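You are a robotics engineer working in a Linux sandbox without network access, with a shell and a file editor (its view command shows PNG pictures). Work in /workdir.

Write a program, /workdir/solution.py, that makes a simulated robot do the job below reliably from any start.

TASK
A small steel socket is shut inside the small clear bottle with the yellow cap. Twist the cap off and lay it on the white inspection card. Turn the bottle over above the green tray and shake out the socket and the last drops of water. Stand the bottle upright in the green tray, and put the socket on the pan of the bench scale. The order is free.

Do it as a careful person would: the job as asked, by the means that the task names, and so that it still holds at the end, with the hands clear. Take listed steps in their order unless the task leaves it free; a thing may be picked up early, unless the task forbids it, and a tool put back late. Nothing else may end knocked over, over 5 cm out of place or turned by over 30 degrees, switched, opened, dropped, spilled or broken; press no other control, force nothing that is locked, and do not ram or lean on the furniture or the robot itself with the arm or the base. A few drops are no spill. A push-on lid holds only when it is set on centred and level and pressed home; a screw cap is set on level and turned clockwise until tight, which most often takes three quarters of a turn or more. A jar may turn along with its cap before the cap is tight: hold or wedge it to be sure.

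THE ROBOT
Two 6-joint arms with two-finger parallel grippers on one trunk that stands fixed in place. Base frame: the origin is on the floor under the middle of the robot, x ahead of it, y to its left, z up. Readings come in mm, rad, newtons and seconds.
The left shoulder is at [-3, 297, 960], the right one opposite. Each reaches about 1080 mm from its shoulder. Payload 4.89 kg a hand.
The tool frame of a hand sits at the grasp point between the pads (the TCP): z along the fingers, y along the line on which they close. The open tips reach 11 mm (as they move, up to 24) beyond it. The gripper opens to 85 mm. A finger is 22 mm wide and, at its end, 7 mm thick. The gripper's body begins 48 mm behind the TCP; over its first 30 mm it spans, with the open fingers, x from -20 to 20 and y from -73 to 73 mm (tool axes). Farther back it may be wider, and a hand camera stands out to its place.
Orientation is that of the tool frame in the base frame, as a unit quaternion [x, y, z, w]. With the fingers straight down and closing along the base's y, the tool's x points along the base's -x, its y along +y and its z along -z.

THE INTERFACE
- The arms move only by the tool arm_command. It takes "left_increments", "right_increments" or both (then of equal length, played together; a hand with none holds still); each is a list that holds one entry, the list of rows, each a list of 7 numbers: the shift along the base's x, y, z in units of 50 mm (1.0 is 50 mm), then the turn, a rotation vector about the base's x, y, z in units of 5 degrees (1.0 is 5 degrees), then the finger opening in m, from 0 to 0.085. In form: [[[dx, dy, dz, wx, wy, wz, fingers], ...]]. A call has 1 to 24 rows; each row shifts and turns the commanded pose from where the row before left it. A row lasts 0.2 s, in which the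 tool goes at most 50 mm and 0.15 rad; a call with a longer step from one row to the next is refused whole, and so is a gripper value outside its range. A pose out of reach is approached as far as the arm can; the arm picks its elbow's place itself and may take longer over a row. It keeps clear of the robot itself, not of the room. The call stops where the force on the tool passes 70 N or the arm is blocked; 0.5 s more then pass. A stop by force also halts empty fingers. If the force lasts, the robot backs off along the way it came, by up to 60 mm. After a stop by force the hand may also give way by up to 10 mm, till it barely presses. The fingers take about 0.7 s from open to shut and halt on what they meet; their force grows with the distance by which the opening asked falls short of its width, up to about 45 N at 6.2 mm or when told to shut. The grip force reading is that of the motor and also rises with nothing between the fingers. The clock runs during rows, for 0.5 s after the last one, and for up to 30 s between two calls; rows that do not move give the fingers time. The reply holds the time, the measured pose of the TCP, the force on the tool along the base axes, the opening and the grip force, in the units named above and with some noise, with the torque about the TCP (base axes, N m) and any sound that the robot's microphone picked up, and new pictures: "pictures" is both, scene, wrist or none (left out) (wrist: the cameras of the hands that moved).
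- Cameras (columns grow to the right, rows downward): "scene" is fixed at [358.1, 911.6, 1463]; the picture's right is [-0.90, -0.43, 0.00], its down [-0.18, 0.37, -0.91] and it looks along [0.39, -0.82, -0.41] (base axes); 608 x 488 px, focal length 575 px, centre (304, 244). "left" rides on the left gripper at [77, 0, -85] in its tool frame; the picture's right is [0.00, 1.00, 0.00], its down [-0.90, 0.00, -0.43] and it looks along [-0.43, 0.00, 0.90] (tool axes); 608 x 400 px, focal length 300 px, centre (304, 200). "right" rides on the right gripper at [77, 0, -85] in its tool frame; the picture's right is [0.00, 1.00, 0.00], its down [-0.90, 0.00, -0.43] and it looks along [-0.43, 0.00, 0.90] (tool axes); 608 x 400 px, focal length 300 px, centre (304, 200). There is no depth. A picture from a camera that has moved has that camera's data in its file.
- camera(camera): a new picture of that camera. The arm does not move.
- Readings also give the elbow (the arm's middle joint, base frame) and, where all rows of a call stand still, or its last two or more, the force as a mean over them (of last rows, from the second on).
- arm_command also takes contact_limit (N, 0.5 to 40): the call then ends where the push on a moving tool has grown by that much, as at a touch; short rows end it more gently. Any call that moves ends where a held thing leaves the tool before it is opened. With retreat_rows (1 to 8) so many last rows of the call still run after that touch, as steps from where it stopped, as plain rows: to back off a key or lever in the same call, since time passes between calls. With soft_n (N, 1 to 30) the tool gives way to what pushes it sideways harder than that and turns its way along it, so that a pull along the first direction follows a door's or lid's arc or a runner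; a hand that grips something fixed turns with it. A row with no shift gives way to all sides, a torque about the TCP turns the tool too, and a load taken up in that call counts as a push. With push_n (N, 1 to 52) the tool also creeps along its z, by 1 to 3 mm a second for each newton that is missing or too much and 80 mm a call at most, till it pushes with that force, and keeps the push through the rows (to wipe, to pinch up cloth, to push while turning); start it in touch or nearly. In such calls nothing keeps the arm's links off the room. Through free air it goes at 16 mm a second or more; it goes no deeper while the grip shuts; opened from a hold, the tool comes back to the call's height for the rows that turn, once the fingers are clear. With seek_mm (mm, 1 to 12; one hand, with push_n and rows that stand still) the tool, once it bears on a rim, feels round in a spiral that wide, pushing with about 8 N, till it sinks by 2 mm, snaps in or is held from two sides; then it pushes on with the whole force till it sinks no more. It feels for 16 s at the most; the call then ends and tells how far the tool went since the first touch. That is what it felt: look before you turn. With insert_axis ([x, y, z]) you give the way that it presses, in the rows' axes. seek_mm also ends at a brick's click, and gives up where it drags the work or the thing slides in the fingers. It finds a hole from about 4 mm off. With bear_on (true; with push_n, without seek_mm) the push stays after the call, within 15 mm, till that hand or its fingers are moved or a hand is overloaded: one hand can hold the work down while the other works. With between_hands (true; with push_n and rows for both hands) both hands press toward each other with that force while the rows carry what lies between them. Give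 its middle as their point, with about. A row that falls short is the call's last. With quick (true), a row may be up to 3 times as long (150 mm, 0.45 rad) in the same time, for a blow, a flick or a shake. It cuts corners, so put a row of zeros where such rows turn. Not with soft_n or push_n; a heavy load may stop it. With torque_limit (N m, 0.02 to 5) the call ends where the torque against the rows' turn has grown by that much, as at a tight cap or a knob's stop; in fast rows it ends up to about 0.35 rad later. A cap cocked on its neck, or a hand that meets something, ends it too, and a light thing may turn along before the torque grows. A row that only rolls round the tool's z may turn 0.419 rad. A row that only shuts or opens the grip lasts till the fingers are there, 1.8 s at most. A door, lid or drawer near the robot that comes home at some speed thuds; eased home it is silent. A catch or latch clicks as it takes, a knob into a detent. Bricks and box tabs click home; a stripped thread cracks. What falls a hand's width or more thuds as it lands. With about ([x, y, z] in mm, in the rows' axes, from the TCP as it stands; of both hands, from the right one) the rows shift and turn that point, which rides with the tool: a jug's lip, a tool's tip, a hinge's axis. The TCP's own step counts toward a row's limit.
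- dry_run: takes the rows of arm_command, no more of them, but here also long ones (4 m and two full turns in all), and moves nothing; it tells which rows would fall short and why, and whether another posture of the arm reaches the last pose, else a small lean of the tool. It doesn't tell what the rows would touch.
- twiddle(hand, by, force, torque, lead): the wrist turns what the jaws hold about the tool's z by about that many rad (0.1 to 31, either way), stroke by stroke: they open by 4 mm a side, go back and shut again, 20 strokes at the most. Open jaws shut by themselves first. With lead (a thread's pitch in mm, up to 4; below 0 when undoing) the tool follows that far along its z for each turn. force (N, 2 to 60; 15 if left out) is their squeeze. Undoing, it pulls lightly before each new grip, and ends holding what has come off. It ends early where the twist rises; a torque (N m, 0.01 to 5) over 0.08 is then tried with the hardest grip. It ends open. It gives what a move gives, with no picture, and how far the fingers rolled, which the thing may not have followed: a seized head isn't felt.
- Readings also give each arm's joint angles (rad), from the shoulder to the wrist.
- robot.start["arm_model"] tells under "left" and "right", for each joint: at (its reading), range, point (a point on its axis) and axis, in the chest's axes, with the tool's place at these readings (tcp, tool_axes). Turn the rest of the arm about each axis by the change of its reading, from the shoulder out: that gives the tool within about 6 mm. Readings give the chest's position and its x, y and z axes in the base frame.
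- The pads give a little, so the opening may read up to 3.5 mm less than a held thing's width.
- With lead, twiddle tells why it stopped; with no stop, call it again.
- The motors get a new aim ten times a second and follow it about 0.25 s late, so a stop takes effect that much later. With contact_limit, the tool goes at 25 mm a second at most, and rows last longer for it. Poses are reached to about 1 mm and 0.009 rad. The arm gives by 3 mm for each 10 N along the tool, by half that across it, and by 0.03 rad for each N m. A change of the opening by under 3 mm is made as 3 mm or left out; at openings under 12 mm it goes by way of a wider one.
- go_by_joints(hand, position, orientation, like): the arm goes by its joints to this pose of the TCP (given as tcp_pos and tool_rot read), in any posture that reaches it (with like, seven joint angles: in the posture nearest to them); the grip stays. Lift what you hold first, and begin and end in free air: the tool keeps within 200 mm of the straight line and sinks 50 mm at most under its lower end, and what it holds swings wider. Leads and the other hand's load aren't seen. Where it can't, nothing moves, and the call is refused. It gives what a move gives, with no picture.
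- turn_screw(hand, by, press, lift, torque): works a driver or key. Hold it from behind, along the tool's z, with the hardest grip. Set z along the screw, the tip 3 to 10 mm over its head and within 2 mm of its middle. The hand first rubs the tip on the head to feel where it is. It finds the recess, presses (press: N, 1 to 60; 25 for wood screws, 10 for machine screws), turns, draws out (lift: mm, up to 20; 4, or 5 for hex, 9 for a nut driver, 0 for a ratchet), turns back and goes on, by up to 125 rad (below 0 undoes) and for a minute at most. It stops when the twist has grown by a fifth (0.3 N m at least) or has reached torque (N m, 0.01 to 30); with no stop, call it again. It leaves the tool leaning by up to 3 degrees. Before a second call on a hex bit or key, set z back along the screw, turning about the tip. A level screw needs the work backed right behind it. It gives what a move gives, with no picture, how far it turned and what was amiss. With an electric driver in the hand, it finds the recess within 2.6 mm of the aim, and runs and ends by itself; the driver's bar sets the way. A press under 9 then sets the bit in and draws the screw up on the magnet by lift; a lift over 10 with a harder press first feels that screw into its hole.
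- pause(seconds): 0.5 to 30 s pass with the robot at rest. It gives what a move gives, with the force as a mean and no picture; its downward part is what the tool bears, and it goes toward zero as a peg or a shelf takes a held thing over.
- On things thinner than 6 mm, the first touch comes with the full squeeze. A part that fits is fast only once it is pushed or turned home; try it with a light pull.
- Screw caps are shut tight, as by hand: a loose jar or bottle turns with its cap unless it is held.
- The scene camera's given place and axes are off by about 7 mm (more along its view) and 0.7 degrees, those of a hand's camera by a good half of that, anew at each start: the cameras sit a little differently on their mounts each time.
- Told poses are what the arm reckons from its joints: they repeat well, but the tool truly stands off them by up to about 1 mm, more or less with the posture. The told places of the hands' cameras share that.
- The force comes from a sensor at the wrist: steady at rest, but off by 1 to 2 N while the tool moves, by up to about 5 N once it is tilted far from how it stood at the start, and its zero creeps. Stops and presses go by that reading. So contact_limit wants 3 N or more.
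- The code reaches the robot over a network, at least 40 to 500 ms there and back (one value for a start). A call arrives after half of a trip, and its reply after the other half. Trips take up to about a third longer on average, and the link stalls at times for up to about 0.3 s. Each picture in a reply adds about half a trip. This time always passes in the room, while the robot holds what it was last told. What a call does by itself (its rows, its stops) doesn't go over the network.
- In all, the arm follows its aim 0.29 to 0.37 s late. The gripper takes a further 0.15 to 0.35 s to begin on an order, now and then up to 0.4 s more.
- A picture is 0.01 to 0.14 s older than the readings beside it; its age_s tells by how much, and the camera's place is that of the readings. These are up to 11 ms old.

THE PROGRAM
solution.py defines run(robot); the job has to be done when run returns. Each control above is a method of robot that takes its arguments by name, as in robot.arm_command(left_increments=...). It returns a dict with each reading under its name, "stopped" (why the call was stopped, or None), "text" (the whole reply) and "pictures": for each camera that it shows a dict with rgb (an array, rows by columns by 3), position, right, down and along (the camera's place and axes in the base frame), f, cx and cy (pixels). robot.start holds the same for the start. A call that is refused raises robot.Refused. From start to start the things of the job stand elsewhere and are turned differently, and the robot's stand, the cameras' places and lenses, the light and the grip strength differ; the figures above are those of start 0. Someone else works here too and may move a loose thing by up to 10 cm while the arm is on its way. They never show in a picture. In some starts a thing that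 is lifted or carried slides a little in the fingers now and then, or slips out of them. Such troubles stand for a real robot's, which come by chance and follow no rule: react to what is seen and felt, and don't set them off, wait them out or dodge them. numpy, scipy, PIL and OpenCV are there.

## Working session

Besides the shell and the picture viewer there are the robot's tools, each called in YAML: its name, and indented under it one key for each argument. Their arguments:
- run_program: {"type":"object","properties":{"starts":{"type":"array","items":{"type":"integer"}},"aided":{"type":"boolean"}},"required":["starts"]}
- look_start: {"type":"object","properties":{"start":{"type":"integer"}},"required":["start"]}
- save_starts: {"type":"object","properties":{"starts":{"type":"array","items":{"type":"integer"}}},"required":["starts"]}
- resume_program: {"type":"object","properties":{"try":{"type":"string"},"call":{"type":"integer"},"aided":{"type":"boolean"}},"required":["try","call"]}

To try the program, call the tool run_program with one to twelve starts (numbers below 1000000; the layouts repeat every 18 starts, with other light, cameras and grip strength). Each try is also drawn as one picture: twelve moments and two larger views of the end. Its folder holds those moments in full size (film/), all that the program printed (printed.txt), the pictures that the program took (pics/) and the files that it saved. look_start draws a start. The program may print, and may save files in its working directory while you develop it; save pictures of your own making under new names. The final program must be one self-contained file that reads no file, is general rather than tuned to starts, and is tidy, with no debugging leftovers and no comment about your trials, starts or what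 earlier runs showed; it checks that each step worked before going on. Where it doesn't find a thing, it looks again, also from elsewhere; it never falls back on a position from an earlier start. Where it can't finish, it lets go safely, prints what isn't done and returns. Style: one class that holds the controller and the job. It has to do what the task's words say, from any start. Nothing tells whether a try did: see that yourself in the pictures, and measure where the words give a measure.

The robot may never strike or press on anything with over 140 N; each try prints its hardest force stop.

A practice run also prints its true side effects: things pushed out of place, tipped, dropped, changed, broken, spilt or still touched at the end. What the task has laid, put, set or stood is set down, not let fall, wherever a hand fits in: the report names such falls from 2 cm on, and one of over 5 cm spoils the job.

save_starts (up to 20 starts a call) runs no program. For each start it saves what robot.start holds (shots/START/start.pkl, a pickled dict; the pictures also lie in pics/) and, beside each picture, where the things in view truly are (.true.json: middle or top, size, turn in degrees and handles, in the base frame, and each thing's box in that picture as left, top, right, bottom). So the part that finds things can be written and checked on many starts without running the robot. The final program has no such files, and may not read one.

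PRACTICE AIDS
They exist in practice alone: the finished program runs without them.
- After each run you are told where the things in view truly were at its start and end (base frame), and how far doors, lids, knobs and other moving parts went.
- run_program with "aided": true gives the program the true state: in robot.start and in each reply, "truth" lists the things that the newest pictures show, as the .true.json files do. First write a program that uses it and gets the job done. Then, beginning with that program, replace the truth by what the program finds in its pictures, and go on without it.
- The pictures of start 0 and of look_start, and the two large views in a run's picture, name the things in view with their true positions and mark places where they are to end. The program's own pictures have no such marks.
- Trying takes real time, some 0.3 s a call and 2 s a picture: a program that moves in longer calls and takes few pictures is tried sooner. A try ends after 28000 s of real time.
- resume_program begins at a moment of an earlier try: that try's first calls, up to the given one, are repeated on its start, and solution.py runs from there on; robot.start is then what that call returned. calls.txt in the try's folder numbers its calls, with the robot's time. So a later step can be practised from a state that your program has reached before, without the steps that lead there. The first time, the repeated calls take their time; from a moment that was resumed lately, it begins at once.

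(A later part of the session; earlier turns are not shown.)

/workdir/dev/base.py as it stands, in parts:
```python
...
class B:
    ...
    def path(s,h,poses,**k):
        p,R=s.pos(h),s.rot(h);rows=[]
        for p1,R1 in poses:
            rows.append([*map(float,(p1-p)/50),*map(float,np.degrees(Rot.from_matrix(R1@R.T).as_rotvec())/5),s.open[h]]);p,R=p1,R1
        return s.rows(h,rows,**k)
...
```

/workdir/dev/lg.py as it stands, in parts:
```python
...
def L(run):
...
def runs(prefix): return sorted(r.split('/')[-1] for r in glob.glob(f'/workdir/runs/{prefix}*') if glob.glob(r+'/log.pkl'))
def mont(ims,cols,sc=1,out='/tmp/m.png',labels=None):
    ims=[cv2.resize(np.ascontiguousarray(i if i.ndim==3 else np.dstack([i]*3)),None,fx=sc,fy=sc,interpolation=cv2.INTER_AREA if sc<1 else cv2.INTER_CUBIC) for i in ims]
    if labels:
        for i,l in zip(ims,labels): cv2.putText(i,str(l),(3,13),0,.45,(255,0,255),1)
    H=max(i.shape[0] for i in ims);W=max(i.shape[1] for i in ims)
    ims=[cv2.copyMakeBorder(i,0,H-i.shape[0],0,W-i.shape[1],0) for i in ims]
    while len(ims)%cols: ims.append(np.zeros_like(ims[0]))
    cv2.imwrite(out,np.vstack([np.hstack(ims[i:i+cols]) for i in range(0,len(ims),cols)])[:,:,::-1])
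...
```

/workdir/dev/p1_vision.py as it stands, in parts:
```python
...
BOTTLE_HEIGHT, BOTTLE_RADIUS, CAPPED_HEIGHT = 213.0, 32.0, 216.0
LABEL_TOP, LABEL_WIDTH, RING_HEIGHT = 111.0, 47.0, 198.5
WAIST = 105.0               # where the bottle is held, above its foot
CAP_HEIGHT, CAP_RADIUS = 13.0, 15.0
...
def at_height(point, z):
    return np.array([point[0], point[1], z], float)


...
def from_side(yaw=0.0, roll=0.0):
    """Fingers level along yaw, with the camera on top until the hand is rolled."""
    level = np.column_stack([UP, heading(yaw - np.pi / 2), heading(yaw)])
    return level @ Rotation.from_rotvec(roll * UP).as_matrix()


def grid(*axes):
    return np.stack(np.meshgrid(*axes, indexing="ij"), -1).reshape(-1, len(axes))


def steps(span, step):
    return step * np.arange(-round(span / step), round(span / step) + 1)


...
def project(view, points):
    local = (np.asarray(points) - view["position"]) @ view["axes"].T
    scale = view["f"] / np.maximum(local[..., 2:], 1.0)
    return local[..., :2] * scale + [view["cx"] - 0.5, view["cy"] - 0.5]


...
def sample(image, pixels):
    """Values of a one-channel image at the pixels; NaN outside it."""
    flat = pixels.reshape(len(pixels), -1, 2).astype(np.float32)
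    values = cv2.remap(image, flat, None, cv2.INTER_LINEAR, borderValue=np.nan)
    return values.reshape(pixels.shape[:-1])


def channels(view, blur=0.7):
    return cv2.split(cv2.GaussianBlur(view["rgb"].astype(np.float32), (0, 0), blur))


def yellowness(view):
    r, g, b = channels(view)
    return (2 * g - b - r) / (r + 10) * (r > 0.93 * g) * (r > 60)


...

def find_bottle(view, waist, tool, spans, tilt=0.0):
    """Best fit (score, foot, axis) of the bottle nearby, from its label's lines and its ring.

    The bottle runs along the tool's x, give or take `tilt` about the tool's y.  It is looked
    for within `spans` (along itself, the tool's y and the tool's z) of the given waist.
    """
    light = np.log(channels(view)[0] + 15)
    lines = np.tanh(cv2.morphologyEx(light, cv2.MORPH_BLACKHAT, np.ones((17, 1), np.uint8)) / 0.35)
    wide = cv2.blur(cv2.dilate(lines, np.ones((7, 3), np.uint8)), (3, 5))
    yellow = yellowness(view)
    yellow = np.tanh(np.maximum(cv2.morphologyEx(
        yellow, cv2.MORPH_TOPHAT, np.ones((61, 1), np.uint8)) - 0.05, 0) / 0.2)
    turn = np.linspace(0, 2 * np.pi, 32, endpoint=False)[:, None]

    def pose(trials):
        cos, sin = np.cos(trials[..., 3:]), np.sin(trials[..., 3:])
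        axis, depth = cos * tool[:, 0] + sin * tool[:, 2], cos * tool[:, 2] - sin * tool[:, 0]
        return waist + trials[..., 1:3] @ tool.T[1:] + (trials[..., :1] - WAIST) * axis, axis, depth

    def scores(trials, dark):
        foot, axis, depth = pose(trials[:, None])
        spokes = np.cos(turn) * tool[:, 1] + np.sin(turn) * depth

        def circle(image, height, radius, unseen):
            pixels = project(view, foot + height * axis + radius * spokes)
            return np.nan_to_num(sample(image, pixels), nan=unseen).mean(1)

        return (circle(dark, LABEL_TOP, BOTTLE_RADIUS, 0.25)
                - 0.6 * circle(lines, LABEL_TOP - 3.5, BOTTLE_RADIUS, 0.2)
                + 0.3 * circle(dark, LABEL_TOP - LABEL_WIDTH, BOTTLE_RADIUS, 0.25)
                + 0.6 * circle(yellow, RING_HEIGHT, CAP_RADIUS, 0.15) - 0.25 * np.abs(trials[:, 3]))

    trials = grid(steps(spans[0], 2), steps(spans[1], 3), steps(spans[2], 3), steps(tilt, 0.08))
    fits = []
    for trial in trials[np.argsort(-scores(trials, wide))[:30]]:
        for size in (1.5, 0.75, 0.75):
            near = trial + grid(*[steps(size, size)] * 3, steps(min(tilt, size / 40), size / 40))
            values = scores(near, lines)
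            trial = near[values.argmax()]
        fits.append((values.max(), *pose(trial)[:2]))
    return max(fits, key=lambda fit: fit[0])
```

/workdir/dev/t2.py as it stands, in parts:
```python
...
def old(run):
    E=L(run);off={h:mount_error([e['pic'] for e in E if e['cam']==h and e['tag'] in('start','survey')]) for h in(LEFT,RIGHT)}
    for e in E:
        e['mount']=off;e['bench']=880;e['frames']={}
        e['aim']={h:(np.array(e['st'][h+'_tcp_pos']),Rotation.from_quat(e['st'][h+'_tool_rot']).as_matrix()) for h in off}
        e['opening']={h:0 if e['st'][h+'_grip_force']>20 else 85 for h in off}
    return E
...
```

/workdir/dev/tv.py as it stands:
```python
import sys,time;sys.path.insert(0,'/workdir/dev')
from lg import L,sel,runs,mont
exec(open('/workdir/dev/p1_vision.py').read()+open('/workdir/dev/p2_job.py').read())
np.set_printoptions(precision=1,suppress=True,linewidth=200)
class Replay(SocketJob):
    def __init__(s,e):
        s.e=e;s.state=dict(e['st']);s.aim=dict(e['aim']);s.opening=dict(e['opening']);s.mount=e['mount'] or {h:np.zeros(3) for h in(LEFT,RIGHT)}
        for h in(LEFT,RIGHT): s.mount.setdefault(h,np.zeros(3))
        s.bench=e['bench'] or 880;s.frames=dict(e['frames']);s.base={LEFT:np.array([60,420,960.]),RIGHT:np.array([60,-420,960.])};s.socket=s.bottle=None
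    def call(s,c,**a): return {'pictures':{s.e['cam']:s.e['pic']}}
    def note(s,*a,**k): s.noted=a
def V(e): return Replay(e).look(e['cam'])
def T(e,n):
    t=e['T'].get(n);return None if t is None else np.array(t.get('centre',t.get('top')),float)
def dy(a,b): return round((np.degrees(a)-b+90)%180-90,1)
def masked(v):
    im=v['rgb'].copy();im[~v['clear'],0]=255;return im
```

View /tmp/m.png

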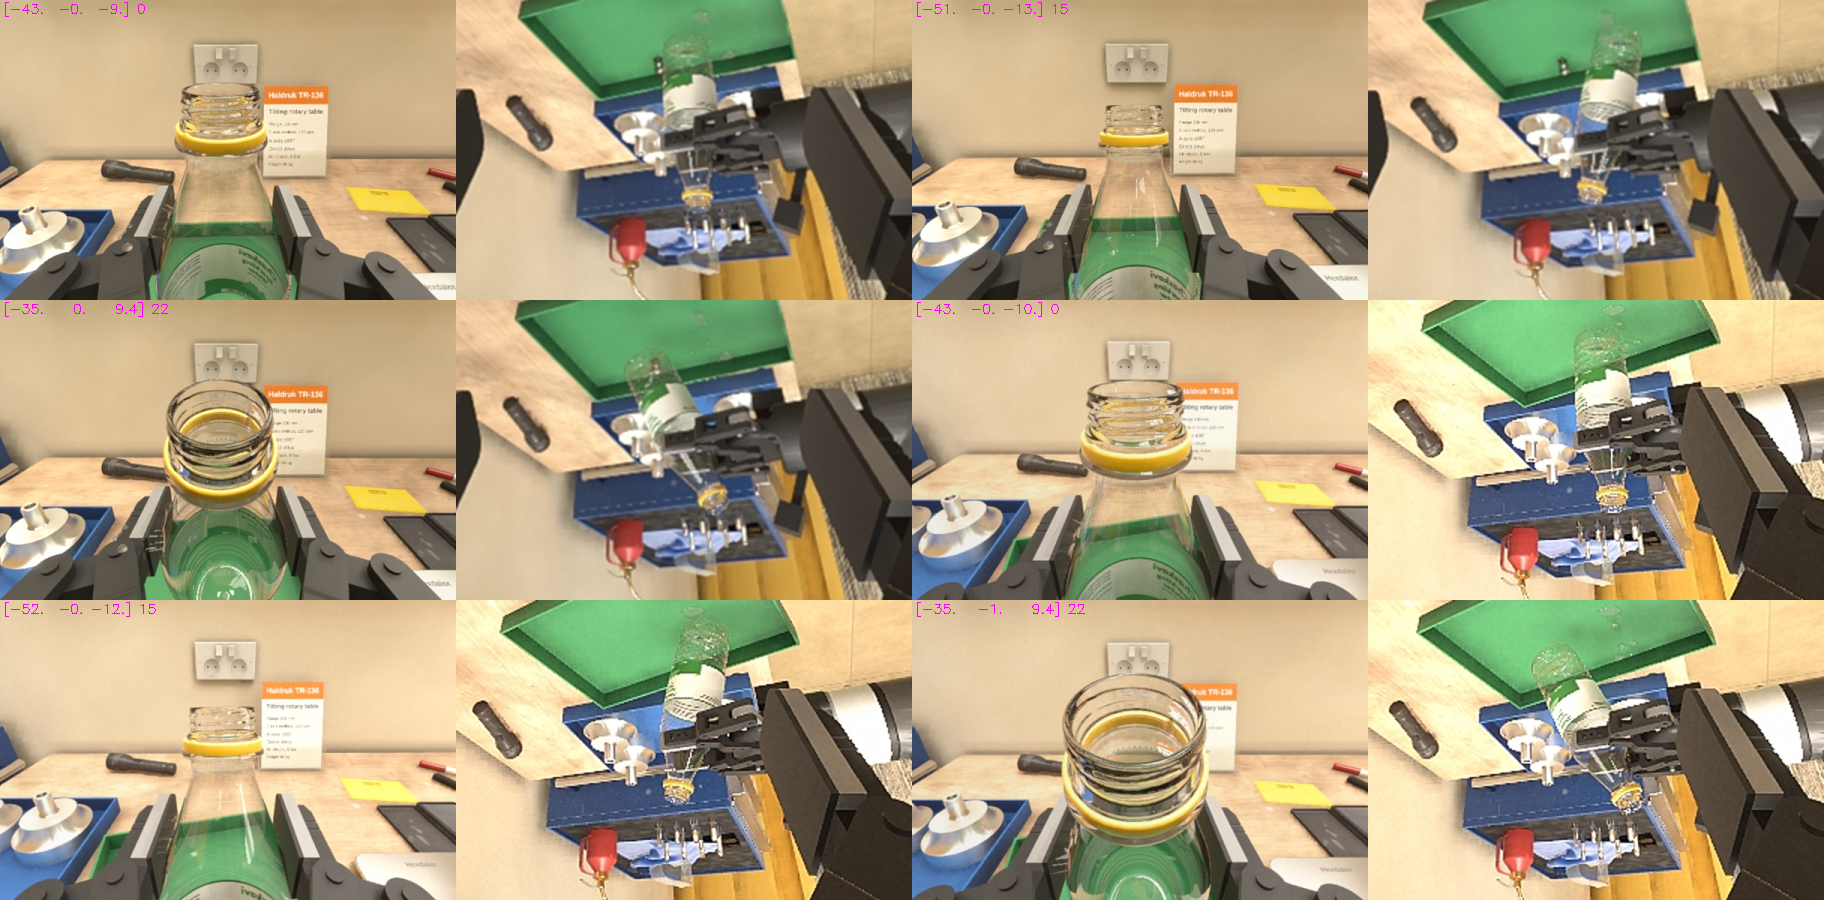

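```bash
cd /workdir; cat dev/t3.py | head -40; cat > dev/t4.py <<'E'
import sys;sys.path.insert(0,'/workdir/dev')
from tv import *
PITCH=[12,-10,0,-15,22,5,-20,12]
for r in ['018_start15','019_start12','020_start19']:
    es=[e for e in L(r) if e['tag']=='odd' and e['cam']=='left']
    out=[]
    for i,e in enumerate(es):
        v=V(e);p,R=v['tcp'],v['tool'];b=T(e,'water bottle');t0=time.time()
        sc,foot,ax=find_bottle(v,p-4*R[:,2],R,(70,0,12),.45)
        tilt=np.degrees(np.arcsin(ax@R[:,2]))
        c=(foot+106.5*ax-p)@R;tr=(b-p)@R
        print(r,i,'sc %.2f'%sc,'true',tr,-PITCH[i//2],e['T']['water bottle']['tilt'],'err',c-tr,'tilt %.0f'%tilt,'w',e['st']['left_grip_width'],'%.1fs'%(time.time()-t0))
E
python3 dev/t4.py
```

```text
from t2 import *
es=[e for r in runs('017') for e in L(r) if e['tag'] in('odd','standing')]
es+=[e for r in runs('006') for e in old(r) if e['cam']=='left' and e['tag'] in('held','carry','inv','upright')]
es+=[e for r in runs('012') for e in L(r) if e['cam']=='left' and e['tag']=='released']
bad=[];errs=[]
for e in es:
    if T(e,'water bottle') is None or e['st']['left_grip_width']<5: continue
    v=V(e);R=v['tool'];p=v['tcp'];c=T(e,'water bottle');t=time.time()
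    if e['opening'][LEFT]==0: sc,foot,ax=find_bottle(v,p-4*R[:,2],R,(70,0,12),.45)
    else: sc,foot,ax=find_bottle(v,at_height(p+85*R[:,2],989),from_side(),(0,45,45))
    lid=T(e,'lid');ta=(lid-c)/np.linalg.norm(lid-c) if e['run'][:3]=='017' and lid is not None else R[:,0] if e['opening'][LEFT]==0 else UP
    err=(foot+106.5*ax-c)@R;th=np.degrees(np.arcsin(ax@R[:,2]));tt=np.degrees(np.arcsin(ta@R[:,2]))
    errs.append([sc,*err,th-tt,e['opening'][LEFT]>0])
    if abs(err).max()>7 or abs(th-tt)>6 or sc<.35: print(e['run'],e['tag'],round(sc,2),'true',(c-p)@R,round(tt),'err',err,round(th-tt),round(time.time()-t,2));bad.append((e,v,foot,ax))
errs=np.array(errs)
for k in(0,1): x=errs[errs[:,5]==k];print(len(x),np.percentile(x[:,:5],[2,50,98],axis=0).round(2).tolist())
ims=[]
for e,v,foot,ax in bad[:12]:
    im=v['rgb'].copy();a=np.linspace(0,6.28,40)[:,None];y=v['tool'][:,1]
    for q in project(v,foot+111*ax+31.7*(np.cos(a)*y+np.sin(a)*np.cross(ax,y))): cv2.circle(im,tuple(int(x) for x in q),1,(255,0,0),-1)
    ims.append(im[:,130:480])
if ims: mont(ims,4,.85)
018_start15 0 sc 0.65 true [ 26.   -0.8 -12.5] -12 12 err [0.4 0.8 3.8] tilt -12 w 58.4 0.8s
018_start15 1 sc 0.65 true [ 28.2   0.9 -13. ] -12 166 err [-1.8 -0.9  7.8] tilt -9 w 58.4 0.5s
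018_start15 2 sc 0.84 true [-18.7  -0.2   1.9] 10 10 err [ 1.9  0.2 -0.6] tilt 10 w 58.4 0.5s
018_start15 3 sc 0.76 true [-16.4   0.6   1.8] 10 167 err [-0.5 -0.6 -0.7] tilt 11 w 58.4 0.5s
018_start15 4 sc 0.67 true [-43.   -0.2  -9. ] 0 0 err [ -3.5  -0.5 -16.1] tilt 23 w 55.2 0.5s
018_start15 5 sc 0.57 true [-41.8   0.4  -9.3] 0 172 err [-13.9  -1.9   3.4] tilt 16 w 55.2 0.5s
018_start15 6 sc 0.74 true [-51.   -0.7 -12.7] 15 15 err [-1.4  0.7  4.1] tilt 18 w 49.9 0.5s
018_start15 7 sc 0.68 true [-48.8   0.8 -12.2] 15 163 err [-3.3 -0.1  3.3] tilt 19 w 49.9 0.5s
018_start15 8 sc 0.56 true [-35.2  -0.4   9.4] -22 22 err [-32.9   0.4   9.8] tilt -8 w 57.9 0.5s
018_start15 9 sc 0.48 true [-33.3   1.1  10.2] -22 156 err [ 35.1  -1.1 -13.4] tilt -0 w 57.9 0.5s
018_start15 10 sc 0.67 true [-62.5  -0.2   1.3] -5 5 err [1.1 0.2 0.7] tilt -4 w 42.4 0.5s
018_start15 11 sc 0.43 true [-60.7   1.1   1.9] -5 170 err [ 65.5  -1.1 -11.8] tilt 1 w 42.4 0.5s
018_start15 12 sc 0.62 true [-26.9  -0.3 -19.8] 20 20 err [ 1.1  1.  14.8] tilt 14 w 57.9 0.5s
018_start15 13 sc 0.59 true [-25.6   0.2 -20.1] 20 159 err [-2.2  1.3 24. ] tilt 7 w 57.9 0.5s
018_start15 14 sc 0.65 true [-47.   -0.5  -2.4] -12 12 err [-16.3   2.   17.4] tilt -10 w 52.8 0.5s
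018_start15 15 sc 0.40 true [-45.7   0.8  -3.2] -12 165 err [68.5 -0.1  1.8] tilt 14 w 52.8 0.5s
019_start12 0 sc 0.67 true [ 26.8  -0.6 -11.6] -12 12 err [-0.4  0.6  5.7] tilt -9 w 58.3 0.5s
019_start12 1 sc 0.68 true [ 26.8   0.5 -11.5] -12 166 err [-1.9 -0.5 13.2] tilt -6 w 58.3 0.5s
019_start12 2 sc 0.74 true [-18.2  -1.1   2.7] 10 10 err [ 2.5 -0.4 -4.5] tilt 3 w 58.9 0.5s
019_start12 3 sc 0.62 true [-17.7   0.5   2.8] 10 167 err [ 1.2  0.3 -6.9] tilt 0 w 58.9 0.5s
019_start12 4 sc 0.73 true [-43.2  -0.4  -9. ] 0 0 err [-16.6   0.4  -3.5] tilt 21 w 54.9 0.4s
019_start12 5 sc 0.61 true [-42.8   0.8  -9.8] 0 172 err [-14.8  -1.6  -4.4] tilt 20 w 54.9 0.4s
019_start12 6 sc 0.75 true [-51.6  -0.5 -11.6] 15 15 err [-3.   1.3  4.5] tilt 18 w 49.3 0.4s
019_start12 7 sc 0.67 true [-51.2   1.  -11.5] 15 163 err [-3.9 -0.2  4.3] tilt 18 w 49.3 0.4s
019_start12 8 sc 0.53 true [-35.2  -0.7   9.7] -22 22 err [60.6  1.5 -4.6] tilt 31 w 58.0 0.4s
019_start12 9 sc 0.52 true [-35.2   1.3  10.2] -22 157 err [-1.5 -1.3 -7.2] tilt -17 w 58.0 0.4s
019_start12 10 sc 0.69 true [-62.5  -0.4   2. ] -5 5 err [0.4 0.4 1.2] tilt -5 w 42.5 0.4s
019_start12 11 sc 0.53 true [-62.3   0.9   1.9] -5 171 err [ 0.6 -0.9 -2.9] tilt -2 w 42.5 0.4s
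019_start12 12 sc 0.74 true [-27.5  -1.3 -20.8] 20 20 err [-1.2  2.8 27.7] tilt 8 w 58.0 0.3s
019_start12 13 sc 0.62 true [-26.7   0.8 -20.1] 20 158 err [-2.3 -0.8 27.1] tilt 8 w 58.0 0.3s
019_start12 14 sc 0.63 true [-47.1  -1.1  -2.3] -12 12 err [-22.9   2.6  -2.4] tilt 0 w 52.4 0.3s
019_start12 15 sc 0.51 true [-46.4   1.1  -2.3] -12 165 err [40.2 -1.1  8.3] tilt -9 w 52.4 0.3s
020_start19 0 sc 0.70 true [ 25.8   0.2 -12.7] -12 12 err [-0.7 -0.2  1.3] tilt -15 w 58.9 0.3s
020_start19 1 sc 0.59 true [ 25.9  -0.3 -12.9] -12 165 err [-0.2  0.3  3.6] tilt -12 w 58.9 0.3s
020_start19 2 sc 0.75 true [-18.3  -0.2   1.7] 10 10 err [ 1.9 -0.6 -1.1] tilt 10 w 58.9 0.3s
020_start19 3 sc 0.65 true [-17.8  -0.6   1.6] 10 167 err [ 1.8 -0.9  5.1] tilt -4 w 58.9 0.3s
020_start19 4 sc 0.63 true [-42.6  -0.1  -8.9] 0 0 err [-3.1  1.6  6.9] tilt 2 w 55.2 0.3s
020_start19 5 sc 0.63 true [-43.9  -0.1  -9. ] 0 172 err [-7.2  0.1 10.7] tilt 5 w 55.2 0.3s
020_start19 6 sc 0.71 true [-50.9   0.1 -12.6] 15 15 err [-1.5 -0.1  4. ] tilt 18 w 49.2 0.3s
020_start19 7 sc 0.61 true [-52.1  -0.6 -12.8] 15 163 err [-1.5  1.3  4.5] tilt 18 w 49.2 0.3s
020_start19 8 sc 0.55 true [-35.1   0.8  10.9] -22 22 err [-29.5   0.7 -28.6] tilt 19 w 58.4 0.3s
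020_start19 9 sc 0.60 true [-35.8   0.3  10.6] -22 157 err [-27.5  -1.1 -37.8] tilt 26 w 58.4 0.3s
020_start19 10 sc 0.56 true [-63.1  -0.6   1.3] -5 5 err [-5.2  1.3  7.7] tilt -5 w 42.1 0.3s
020_start19 11 sc 0.42 true [-63.1   0.2   1.4] -5 170 err [-0.7 -0.2 -2.4] tilt -1 w 42.1 0.3s
020_start19 12 sc 0.62 true [-27.    0.1 -20.2] 20 20 err [-0.4 -0.9 19.9] tilt 9 w 58.4 0.3s
020_start19 13 sc 0.57 true [-28.   -0.1 -20.2] 20 158 err [ 1.1 -1.4 18.6] tilt 9 w 58.4 0.3s
020_start19 14 sc 0.58 true [-46.9   0.4  -1.3] -12 12 err [-3.4  0.3  5.1] tilt -11 w 52.4 0.3s
020_start19 15 sc 0.40 true [-48.1  -0.4  -1.7] -12 165 err [57.8  1.2 -5.3] tilt -0 w 52.4 0.3s
```

```bash
cd /workdir; cat dev/t2.py | head -30; cat > /tmp/a.py <<'E'
import sys;sys.path.insert(0,'/workdir/dev')
from tv import *
PITCH=[12,-10,0,-15,22,5,-20,12]
ims=[]
for r in ['018_start15','019_start12','020_start19']:
    es=[e for e in L(r) if e['tag']=='odd' and e['cam']=='left']
    for i in (2,4,5,8,11):
        e=es[i];v=V(e);p,R=v['tcp'],v['tool'];b=T(e,'water bottle');a=np.radians(-PITCH[i//2])
        ax=np.cos(a)*R[:,0]+np.sin(a)*R[:,2];foot=b-106.5*ax
        y=yellowness(v)
        im=np.dstack([np.clip(y*400,0,255).astype(np.uint8)]*3)
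        t=np.linspace(0,6.28,32)[:,None];yy=R[:,1]
        for q in project(v,foot+198.5*ax+15*(np.cos(t)*yy+np.sin(t)*np.cross(ax,yy))): cv2.circle(im,tuple(int(x) for x in q),1,(255,0,0),-1)
        ims.append(im[:320,130:480])
mont(ims,5,1)
E
python3 /tmp/a.py
```

```text
from tv import *
def old(run):
    E=L(run);off={h:mount_error([e['pic'] for e in E if e['cam']==h and e['tag'] in('start','survey')]) for h in(LEFT,RIGHT)}
    for e in E:
        e['mount']=off;e['bench']=880;e['frames']={}
        e['aim']={h:(np.array(e['st'][h+'_tcp_pos']),Rotation.from_quat(e['st'][h+'_tool_rot']).as_matrix()) for h in off}
        e['opening']={h:0 if e['st'][h+'_grip_force']>20 else 85 for h in off}
    return E
if __name__=='__main__':
  for r in runs('006'):
    for e in old(r):
        if e['cam']=='left' and e['tag'] in('held','appr100'):
            v=V(e);c=T(e,'water bottle');red=np.log(channels(v,.6)[0]+10)
            a=np.linspace(0,2*np.pi,48,endpoint=False);u=np.c_[np.cos(a),np.sin(a),0*a]
            if e['tag']=='appr100': u=u[u@(v['position']-c)>40]
            out=[]
            for lo,hi,sg in((100,118,-1),(48,64,1)):
                G=grid(np.arange(lo,hi,.25),np.arange(29,34,.25))
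                P=c+(G[:,None,:1]-106.5)*UP+G[:,None,1:]*u
                on,be,ab=(sample(red,project(v,P+k*sg*UP)) for k in(0,2.5,-2.5))
                sc=np.nan_to_num(np.tanh((be-on)/.4)+np.tanh((ab-on)/.4)).mean(1);out.append((G[sc.argmax()],round(float(sc.max()),2)))
            print(r,e['tag'],out)
```

View /tmp/m.png

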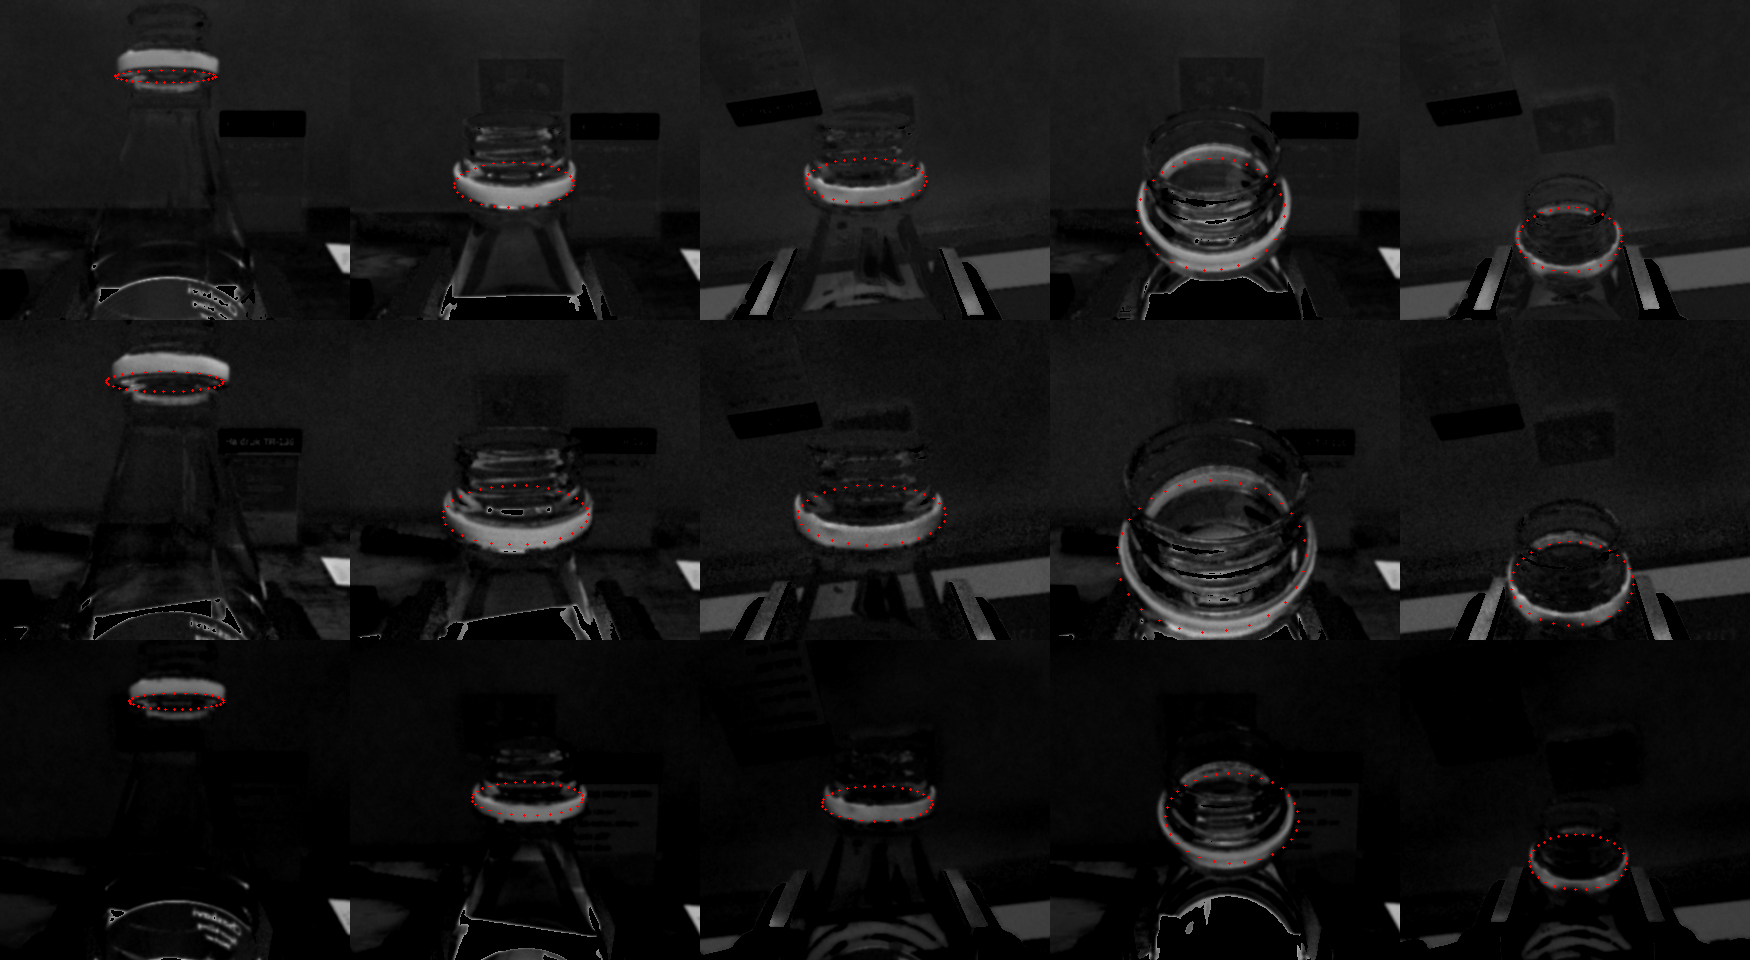

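```bash
cd /workdir; python3 - <<'E'
s=open('dev/p1_vision.py').read()
i=s.index('def find_bottle')
s=s[:i]+'''def find_bottle(view, waist, tool, spans, tilt=0.0):
    """Best fit (score, foot, axis) of the bottle nearby, from its label's lines and its ring.

    The bottle runs along the tool's x, give or take `tilt` about the tool's y.  It is looked
    for within `spans` (along itself, the tool's y and the tool's z) of the given waist.
    """
    light = np.log(channels(view)[0] + 15)
    lines = np.tanh(cv2.morphologyEx(light, cv2.MORPH_BLACKHAT, np.ones((17, 1), np.uint8)) / 0.35)
    wide_lines = cv2.blur(cv2.dilate(lines, np.ones((7, 3), np.uint8)), (3, 5))
    yellow = cv2.morphologyEx(yellowness(view), cv2.MORPH_TOPHAT, np.ones((61, 1), np.uint8))
    yellow = np.tanh(np.maximum(yellow - 0.08, 0) / 0.15)
    all_round = np.linspace(0, 2 * np.pi, 32, endpoint=False)
    front, flanks = np.linspace(np.pi, 2 * np.pi, 12), np.array([-0.4, 0, np.pi, np.pi + 0.4])

    def pose(trials):
        cos, sin = np.cos(trials[..., 3:]), np.sin(trials[..., 3:])
        axis, depth = cos * tool[:, 0] + sin * tool[:, 2], cos * tool[:, 2] - sin * tool[:, 0]
        return waist + trials[..., 1:3] @ tool.T[1:] + (trials[..., :1] - WAIST) * axis, axis, depth

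    def scores(trials, dark):
        foot, axis, depth = pose(trials[:, None])

        def arc(image, turn, height, radius, unseen):
            spokes = np.cos(turn)[:, None] * tool[:, 1] + np.sin(turn)[:, None] * depth
            pixels = project(view, foot + height * axis + radius * spokes)
            return np.nan_to_num(sample(image, pixels), nan=unseen).mean(1)

        label = (arc(dark, all_round, LABEL_TOP, BOTTLE_RADIUS, 0.25)
                 - 0.6 * arc(lines, all_round, LABEL_TOP - 3.5, BOTTLE_RADIUS, 0.2)
                 + 0.3 * arc(dark, all_round, LABEL_TOP - LABEL_WIDTH, BOTTLE_RADIUS, 0.25))
        ring = (arc(yellow, front, RING_HEIGHT, CAP_RADIUS - 0.5, P[0])
                - P[1] * arc(yellow, flanks, RING_HEIGHT, CAP_RADIUS + 1.5, 0.0))
        strays = np.maximum(np.abs(trials[:, :3]) - spans, 0).sum(1)
        return label + P[2] * ring - P[3] * np.abs(trials[:, 3]) - 0.05 * strays

    trials = grid(steps(spans[0], 2), steps(spans[1], 3), steps(spans[2], 3), steps(tilt, 0.06))
    fits = []
    for trial in trials[np.argsort(-scores(trials, wide_lines))[:30]]:
        for size in (1.5, 0.75, 0.75):
            near = trial + grid(*[steps(size, size)] * 3, steps(min(tilt, size / 40), size / 40))
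            values = scores(near, lines)
            trial = near[values.argmax()]
        fits.append((values.max(), *pose(trial)[:2]))
    return max(fits, key=lambda fit: fit[0])
P=[0.1,0.6,0.8,0.25]
'''
s=s.replace('111.0, 47.0, 198.5','111.0, 47.0, 200.0')
open('dev/p1_vision.py','w').write(s)
E
cat > dev/t4.py <<'E'
from t2 import *
import t2,tv
PITCH=[12,-10,0,-15,22,5,-20,12]
D=[]
for r in ['018_start15','019_start12','020_start19']:
    es=[e for e in L(r) if e['tag']=='odd' and e['cam']=='left']
    D+=[(e,-PITCH[i//2]) for i,e in enumerate(es)]
D+=[(e,0) for r in runs('006') for e in old(r) if e['cam']=='left' and e['tag'] in('carry','inv','upright') and T(e,'water bottle') is not None and e['st']['left_grip_width']>5]
D+=[(e,-PITCH2) for r in runs('017') for i,e in enumerate([e for e in L(r) if e['tag']=='odd']) for PITCH2 in [[8,15,-3][min(i//3,2)]] if i<9 and i%3]
VV=[V(e) for e,_ in D]
def ev(show=False,spans=(72,0,12),d0=5):
    E=[]
    for (e,tt),v in zip(D,VV):
        p,R=v['tcp'],v['tool'];b=T(e,'water bottle')
        sc,foot,ax=find_bottle(v,p-d0*R[:,2],R,spans,.42)
        tilt=np.degrees(np.arcsin(ax@R[:,2]));c=(foot+106.5*ax-p)@R;tr=(b-p)@R
        E.append([sc,*(c-tr),tilt-tt])
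        if show and (abs(c-tr)[0]>6 or abs(tilt-tt)>7): print(e['run'],e['tag'],'sc %.2f'%sc,'true',tr,tt,'err',c-tr,'tilt %.0f'%tilt)
    E=np.array(E);print(P,len(E),'bad axial',(abs(E[:,1])>10).sum(),'bad tilt',(abs(E[:,4])>8).sum(),'max',abs(E).max(0),'min score %.2f'%E[:,0].min())
if __name__=='__main__':
    ev(True)
    for q in ([0.1,0.6,1.2,0.25],[0.1,1,0.8,0.25],[0.1,0.6,0.8,0.5]):
        P[:]=q;ev()
E
cd dev; python3 t4.py
```

```text
018_start15 odd sc 0.84 true [-35.2  -0.4   9.4] -22 err [ -5.9   0.4 -18.2] tilt -10
019_start12 odd sc 0.71 true [-35.2  -0.7   9.7] -22 err [-21.8   0.7 -23.4] tilt -1
019_start12 odd sc 0.80 true [-62.3   0.9   1.9] -5 err [ -5.3  -0.9 -28.1] tilt 15
020_start19 odd sc 0.78 true [-35.1   0.8  10.9] -22 err [ -8.8  -1.6 -17.7] tilt -9
020_start19 odd sc 0.84 true [-63.1  -0.6   1.3] -5 err [ -5.8   1.3 -18.3] tilt 9
020_start19 odd sc 0.70 true [-48.1  -0.4  -1.7] -12 err [-15.5   0.4 -30.5] tilt 18
006_start3 inv sc 0.69 true [0.9 0.9 1.9] 0 err [-0.2 -0.9  2.4] tilt 23
017_start12 odd sc 0.45 true [-99.5  -0.3  57.1] -8 err [ 41.1   0.3 -58.5] tilt 8
017_start12 odd sc 0.38 true [ 98.3 -14.5  56.8] -8 err [-152.2   14.5  -66.1] tilt -3
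017_start12 odd sc 0.58 true [ 27.    0.7 -16.4] -15 err [-2.8 -0.7 23.4] tilt 0
017_start15 odd sc 0.46 true [-99.5  -2.9  56.3] -8 err [ 41.5   2.9 -72.4] tilt 22
017_start15 odd sc 0.38 true [ 98.7 -10.8  56.7] -8 err [-108.5   11.6  -73.3] tilt -2
017_start15 odd sc 0.70 true [ 28.1   0.3 -14.8] -15 err [-1.5 -0.3 14.8] tilt -7
017_start19 odd sc 0.45 true [-99.5  -0.6  57.3] -8 err [ 32.3   0.6 -72.2] tilt 17
017_start19 odd sc 0.39 true [ 98.6 -14.4  57.2] -8 err [-109.    13.7  -72.7] tilt -8
017_start19 odd sc 0.60 true [ 26.   -0.6 -12.7] -15 err [-74.    0.6  -7.7] tilt 24
017_start22 odd sc 0.46 true [-99.8   1.4  55. ] -8 err [ 31.9  -1.4 -58.8] tilt 9
017_start22 odd sc 0.40 true [ 98.4 -16.2  54.9] -8 err [-164.5   16.2  -69.4] tilt 18
[0.1, 0.6, 0.8, 0.25] 90 bad axial 11 bad tilt 15 max [  1.2 164.5  16.2  73.3  39.1] min score 0.38
[0.1, 0.6, 1.2, 0.25] 90 bad axial 17 bad tilt 20 max [  1.5 164.5  16.2  75.9  41.2] min score 0.49
[0.1, 1, 0.8, 0.25] 90 bad axial 9 bad tilt 14 max [  1.2 164.5  16.2  73.3  29.7] min score 0.31
[0.1, 0.6, 0.8, 0.5] 90 bad axial 10 bad tilt 17 max [  1.1 160.2  16.2  73.4  20.9] min score 0.35
```

```bash
cd /workdir/dev; python3 - <<'E'
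s=open('p1_vision.py').read()
s=s.replace('''                - P[1] * arc(yellow, flanks''','''                + P[4] * arc(yellow, front - np.pi, RING_HEIGHT, CAP_RADIUS - 0.5, P[0])
                - P[1] * arc(yellow, flanks''').replace('P=[0.1,0.6,0.8,0.25]','P=[0.1,1,0.8,0.25,0.4]')
open('p1_vision.py','w').write(s)
s=open('t4.py').read()
s=s.replace('if i<9 and i%3]','if 3<i<9 and i%3]').replace('([0.1,0.6,1.2,0.25],[0.1,1,0.8,0.25],[0.1,0.6,0.8,0.5])','([0.1,1,0.6,0.25,.4],[0.2,1,0.6,0.35,.7],[0.1,1.5,0.6,0.3,.5],[0.25,1,0.7,0.3,.3])')
open('t4.py','w').write(s)
E
python3 t4.py
```

```text
018_start15 odd sc 0.98 true [-25.6   0.2 -20.1] 20 err [-3.8 -0.2 22.4] tilt 9
019_start12 odd sc 0.84 true [-51.2   1.  -11.5] 15 err [ 0.7 -2.5 -8.2] tilt 25
019_start12 odd sc 1.18 true [-27.5  -1.3 -20.8] 20 err [-1.2  1.3 19.8] tilt 11
019_start12 odd sc 1.03 true [-26.7   0.8 -20.1] 20 err [-3.5 -0.8 22.7] tilt 8
020_start19 odd sc 0.86 true [-43.9  -0.1  -9. ] 0 err [ -1.1   0.1 -23. ] tilt 19
020_start19 odd sc 0.89 true [-35.1   0.8  10.9] -22 err [-24.7  -0.8 -46.7] tilt 27
020_start19 odd sc 0.88 true [-35.8   0.3  10.6] -22 err [-21.1  -0.3 -52.4] tilt 27
020_start19 odd sc 0.90 true [-63.1  -0.6   1.3] -5 err [ -5.8   1.3 -18.3] tilt 9
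020_start19 odd sc 1.12 true [-27.    0.1 -20.2] 20 err [-2.7 -0.1 22.2] tilt 8
020_start19 odd sc 0.95 true [-28.   -0.1 -20.2] 20 err [-1.7  0.1 21.8] tilt 9
020_start19 odd sc 0.90 true [-48.1  -0.4  -1.7] -12 err [-14.    0.4 -42. ] tilt 28
017_start12 odd sc 0.61 true [ 27.    0.7 -16.4] -15 err [-2.8 -0.7 23.4] tilt 0
017_start15 odd sc 0.73 true [ 28.1   0.3 -14.8] -15 err [-1.5 -0.3 14.8] tilt -7
017_start19 odd sc 0.64 true [ 26.   -0.6 -12.7] -15 err [-74.4   0.6  -6.8] tilt 23
[0.1, 1, 0.8, 0.25, 0.4] 82 bad axial 4 bad tilt 14 max [ 1.3 74.4  2.5 52.4 49.3] min score 0.61
[0.1, 1, 0.6, 0.25, 0.4] 82 bad axial 3 bad tilt 11 max [ 1.1 24.7  2.5 52.4 49.3] min score 0.53
[0.2, 1, 0.6, 0.35, 0.7] 82 bad axial 4 bad tilt 15 max [ 1.3 40.7  2.5 52.4 49.3] min score 0.60
[0.1, 1.5, 0.6, 0.3, 0.5] 82 bad axial 3 bad tilt 12 max [ 1.2 24.7  2.5 54.8 50.4] min score 0.53
[0.25, 1, 0.7, 0.3, 0.3] 82 bad axial 4 bad tilt 12 max [ 1.2 40.7  2.5 52.4 49.3] min score 0.61
```

```bash
cd /workdir/dev; python3 - <<'E'
s=open('p1_vision.py').read()
s=s.replace('P=[0.1,1,0.8,0.25,0.4]','P=[0.1,1,0.6,0.4,0.3]')
open('p1_vision.py','w').write(s)
s=open('t4.py').read()
s=s.replace("VV=[V(e)","D=[d for d in D if abs(d[1])<16]\nVV=[V(e)").replace(',.42)',',.24)').replace('([0.1,1,0.6,0.25,.4],[0.2,1,0.6,0.35,.7],[0.1,1.5,0.6,0.3,.5],[0.25,1,0.7,0.3,.3])','([0.1,1,0.6,0.4,.0],[0.1,1,0.6,0.25,.3],[0.15,1,0.7,0.4,.3])')
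open('t4.py','w').write(s)
E
python3 t4.py
```

```text
018_start15 odd sc 0.63 true [ 28.2   0.9 -13. ] -12 err [-2.7 -0.9 18.8] tilt -1
019_start12 odd sc 0.65 true [ 26.8   0.5 -11.5] -12 err [-0.9 -0.5 11.9] tilt -5
017_start12 odd sc 0.57 true [ 27.    0.7 -16.4] -15 err [-2.8 -0.7 23.4] tilt 0
017_start15 odd sc 0.68 true [ 28.1   0.3 -14.8] -15 err [-1.5 -0.3 14.8] tilt -7
017_start22 odd sc 0.63 true [ 26.1   1.4 -12.9] -15 err [ 0.  -1.4 17.7] tilt -5
[0.1, 1, 0.6, 0.4, 0.3] 70 bad axial 0 bad tilt 4 max [ 1.1  4.3  2.5 23.4 15. ] min score 0.50
[0.1, 1, 0.6, 0.4, 0.0] 70 bad axial 1 bad tilt 5 max [ 1.  40.4  2.5 23.4 15. ] min score 0.46
[0.1, 1, 0.6, 0.25, 0.3] 70 bad axial 0 bad tilt 3 max [ 1.1  5.8  2.5 23.4 15. ] min score 0.52
[0.15, 1, 0.7, 0.4, 0.3] 70 bad axial 0 bad tilt 4 max [ 1.2  4.3  2.5 23.4 15. ] min score 0.55
```

```bash
cd /workdir/dev; python3 - <<'E'
s=open('p1_vision.py').read()
s=s.replace('''        ring = (arc(yellow, front, RING_HEIGHT, CAP_RADIUS - 0.5, P[0])
                + P[4] * arc(yellow, front - np.pi, RING_HEIGHT, CAP_RADIUS - 0.5, P[0])
                - P[1] * arc(yellow, flanks, RING_HEIGHT, CAP_RADIUS + 1.5, 0.0))''','''        ring = (arc(yellow, front, RING_HEIGHT, CAP_RADIUS - 0.5, 0.1)
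                + 0.3 * arc(yellow, front - np.pi, RING_HEIGHT, CAP_RADIUS - 0.5, 0.1)
                - arc(yellow, flanks, RING_HEIGHT, CAP_RADIUS + 1.5, 0.0))''').replace('P[2] * ring - P[3] *','0.6 * ring - 0.35 *').replace('P=[0.1,1,0.6,0.4,0.3]\n','')
open('p1_vision.py','w').write(s)
E
cat > t5.py <<'E'
from t2 import *
es=[e for r in runs('017')+runs('018')+runs('019')+runs('020') for e in L(r) if e['tag']=='standing' and e['cam']=='left']
es+=[e for r in runs('012') for e in L(r) if e['cam']=='left' and e['tag']=='released']
for e in es:
    v=V(e);R=v['tool'];p=v['tcp'];c=T(e,'water bottle');t=time.time()
    if c is None: continue
    sc,foot,ax=find_bottle(v,at_height(p+85*R[:,2],989),from_side(),(0,45,45))
    sc2,foot2,ax=find_bottle(v,at_height(p+85*R[:,2]+[0,120,0],989),from_side(),(0,45,45))
    print(e['run'],e['tag'],'%.2f %.2f'%(sc,sc2),'true',c-p,e['T']['water bottle']['tilt'],'err',foot+106.5*ax-c,'%.1f'%(time.time()-t))
E
python3 t5.py
```

```text
017_start12 standing 0.77 0.33 true [82.9  0.5  1.1] 0 err [ 2.1 -0.9  0.5] 0.4
017_start12 standing 0.58 0.35 true [137.1   0.   49.6] 0 err [-8.   0.8  2.8] 0.3
017_start12 standing 0.73 0.34 true [71.1  1.3 29.1] 0 err [ 0.6 -0.5  1.2] 0.2
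017_start12 standing 0.68 0.36 true [70.4  0.8 11.1] 0 err [-0.6 -0.2  1.2] 0.2
017_start12 standing 1.12 0.30 true [ 84.9   0.2 -18.4] 0 err [-0.4 -1.   1.2] 0.3
017_start15 standing 1.16 0.31 true [83.9  0.4  1.7] 0 err [-0.4 -0.4  2. ] 0.3
017_start15 standing 0.51 0.37 true [138.2   2.5  49.7] 0 err [-8.3  0.8  2.8] 0.3
017_start15 standing 0.75 0.39 true [73.6  0.2 29.2] 0 err [-0.4 -0.1  2. ] 0.3
017_start15 standing 0.66 0.31 true [69.5  1.6 10. ] 0 err [-0.4 -0.5  2. ] 0.4
017_start15 standing 1.12 0.35 true [ 84.9   0.9 -17.9] 0 err [ 0.3 -0.3  1.2] 0.2
017_start15 standing 1.07 0.35 true [ 70.3   0.7 -43.9] 0 err [ 0.5 -0.9  1.2] 0.2
017_start15 standing 1.06 0.30 true [ 79.8  -0.6 -54.1] 0 err [ 1.7 -0.6  0.5] 0.3
017_start19 standing 1.01 0.29 true [83.5 -0.   1. ] 0 err [-0.7  1.2  1.2] 0.2
017_start19 standing 0.52 0.35 true [136.5   0.1  37.7] 0 err [-7.3  1.7  2.8] 0.2
017_start19 standing 0.66 0.34 true [74.5  0.2 27.7] 0 err [1.  0.1 1.2] 0.3
017_start19 standing 0.69 0.31 true [69.1 -0.1 10.6] 0 err [1.5 0.6 0.5] 0.2
017_start19 standing 0.93 0.29 true [ 84.5   0.6 -18.3] 0 err [ 0.6 -0.5  1.2] 0.2
017_start19 standing 1.03 0.24 true [ 70.5  -2.4 -43.3] 0 err [2.5 0.8 0.5] 0.2
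017_start19 standing 1.07 0.28 true [ 80.8   1.2 -53.7] 0 err [ 1.2 -0.5  0.5] 0.2
017_start22 standing 0.64 0.33 true [84.1 -0.9  1.2] 0 err [-0.6  1.8  2.8] 0.2
017_start22 standing 0.36 0.36 true [136.2  -1.   36.8] 0 err [-49.7   4.5   0.5] 0.2
017_start22 standing 0.65 0.36 true [73.4 -1.2 28.3] 0 err [-0.3  1.6  2.8] 0.2
017_start22 standing 0.73 0.34 true [69.6 -1.7 10.6] 0 err [0.3 1.9 2. ] 0.2
017_start22 standing 1.08 0.33 true [ 84.5  -1.3 -17.8] 0 err [-0.7  1.2  2.8] 0.2
017_start22 standing 1.05 0.29 true [ 70.5  -4.1 -46. ] 0 err [-0.5  1.8  2.8] 0.2
017_start22 standing 1.04 0.25 true [ 80.9  -0.  -65.5] 0 err [4.9 1.5 0.5] 0.3
018_start15 standing 1.18 0.31 true [83.9  1.2  1.5] 0 err [-1.2 -0.3  2. ] 0.3
018_start15 standing 0.77 0.40 true [73.5  0.6 28. ] 0 err [0.6 0.2 1.2] 0.3
018_start15 standing 1.19 0.32 true [ 84.8   0.1 -18. ] 0 err [-1.8 -0.1  2. ] 0.3
018_start15 standing 0.92 0.25 true [ 69.6   0.1 -43.8] 0 err [ 0.4 -0.7  1.2] 0.4
018_start15 standing 1.08 0.27 true [ 81.    0.5 -52.6] 0 err [ 1.1 -0.6  0.5] 0.3
018_start15 standing 0.73 0.23 true [ 76.2   0.3 -37.3] 0 err [-0.4 -0.8  2.8] 0.3
018_start15 standing 0.73 0.30 true [ 76.6   1.  -62.6] 0 err [ 0.6 -0.3  0.5] 0.3
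018_start15 standing 1.14 0.28 true [ 70.7   0.6 -32.5] 0 err [-2.1 -0.5  2. ] 0.4
019_start12 standing 0.80 0.33 true [84.2 -0.8  0.7] 0 err [ 0.8 -0.8  1.2] 0.3
019_start12 standing 0.76 0.34 true [75.1  0.8 27.6] 0 err [-1.  -0.8  2. ] 0.3
019_start12 standing 1.14 0.35 true [ 85.5   1.7 -17.8] 0 err [-0.3 -0.7  1.2] 0.4
019_start12 standing 0.84 0.29 true [ 71.8  -0.3 -44. ] 0 err [-0.3 -1.4  0.5] 0.3
019_start12 standing 1.02 0.30 true [ 80.4   0.3 -53.1] 0 err [ 1.1 -1.7  0.5] 0.3
019_start12 standing 0.73 0.21 true [ 76.2  -0.7 -38. ] 0 err [ 2.  -1.4  0.5] 0.3
019_start12 standing 0.69 0.26 true [ 76.9   0.3 -62.7] 0 err [ 0.3 -1.8  0.5] 0.3
019_start12 standing 1.21 0.33 true [ 71.3   0.1 -33.1] 0 err [-1.1 -0.6  1.2] 0.3
020_start19 standing 1.01 0.31 true [85.1 -0.5  1.1] 0 err [-0.9  0.5  1.2] 0.3
020_start19 standing 0.66 0.34 true [73.1 -0.4 27.9] 0 err [-0.5  0.3  1.2] 0.4
020_start19 standing 0.99 0.32 true [ 84.7  -0.2 -18. ] 0 err [-0.9  0.2  1.2] 0.4
020_start19 standing 0.92 0.34 true [ 70.8   0.5 -43.6] 0 err [ 1.4 -0.   0.5] 0.4
020_start19 standing 1.05 0.36 true [ 80.9  -0.3 -53.2] 0 err [1.2 0.4 0.5] 0.4
020_start19 standing 0.69 0.28 true [ 78.5  -0.7 -37.4] 0 err [0.4 0.6 0.5] 0.4
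020_start19 standing 0.61 0.25 true [ 75.6  -0.2 -63.1] 0 err [1.5 0.2 0.5] 0.3
020_start19 standing 0.97 0.28 true [ 70.9  -1.2 -32.4] 0 err [ 0.8 -0.   0.5] 0.3
012_start10 released 1.07 0.24 true [93.2 -1.2  1.2] 0 err [-0.7  0.9  2. ] 0.3
012_start12 released 1.04 0.31 true [95.2 -0.5  1.1] 0 err [ 1.8 -1.   0.5] 0.3
012_start15 released 1.22 0.33 true [94.7  1.2  1.2] 0 err [-0.7 -0.9  2. ] 0.3
012_start16 released 1.23 0.34 true [93.4  0.3  0.5] 0 err [-0.9  0.6  2. ] 0.3
012_start17 released 1.30 0.32 true [83.6  0.1 -4.6] 0 err [-2.4 -1.  -0.5] 0.2
012_start18 released 1.21 0.34 true [94.7 -1.7  1.3] 0 err [-1.5  0.4  0.5] 0.2
012_start19 released 1.05 0.31 true [94.3 -1.5  1.3] 0 err [-1.   0.7  1.2] 0.2
012_start20 released 1.14 0.36 true [96.3 -0.6  1.5] 0 err [-0.8  0.3  2. ] 0.2
```

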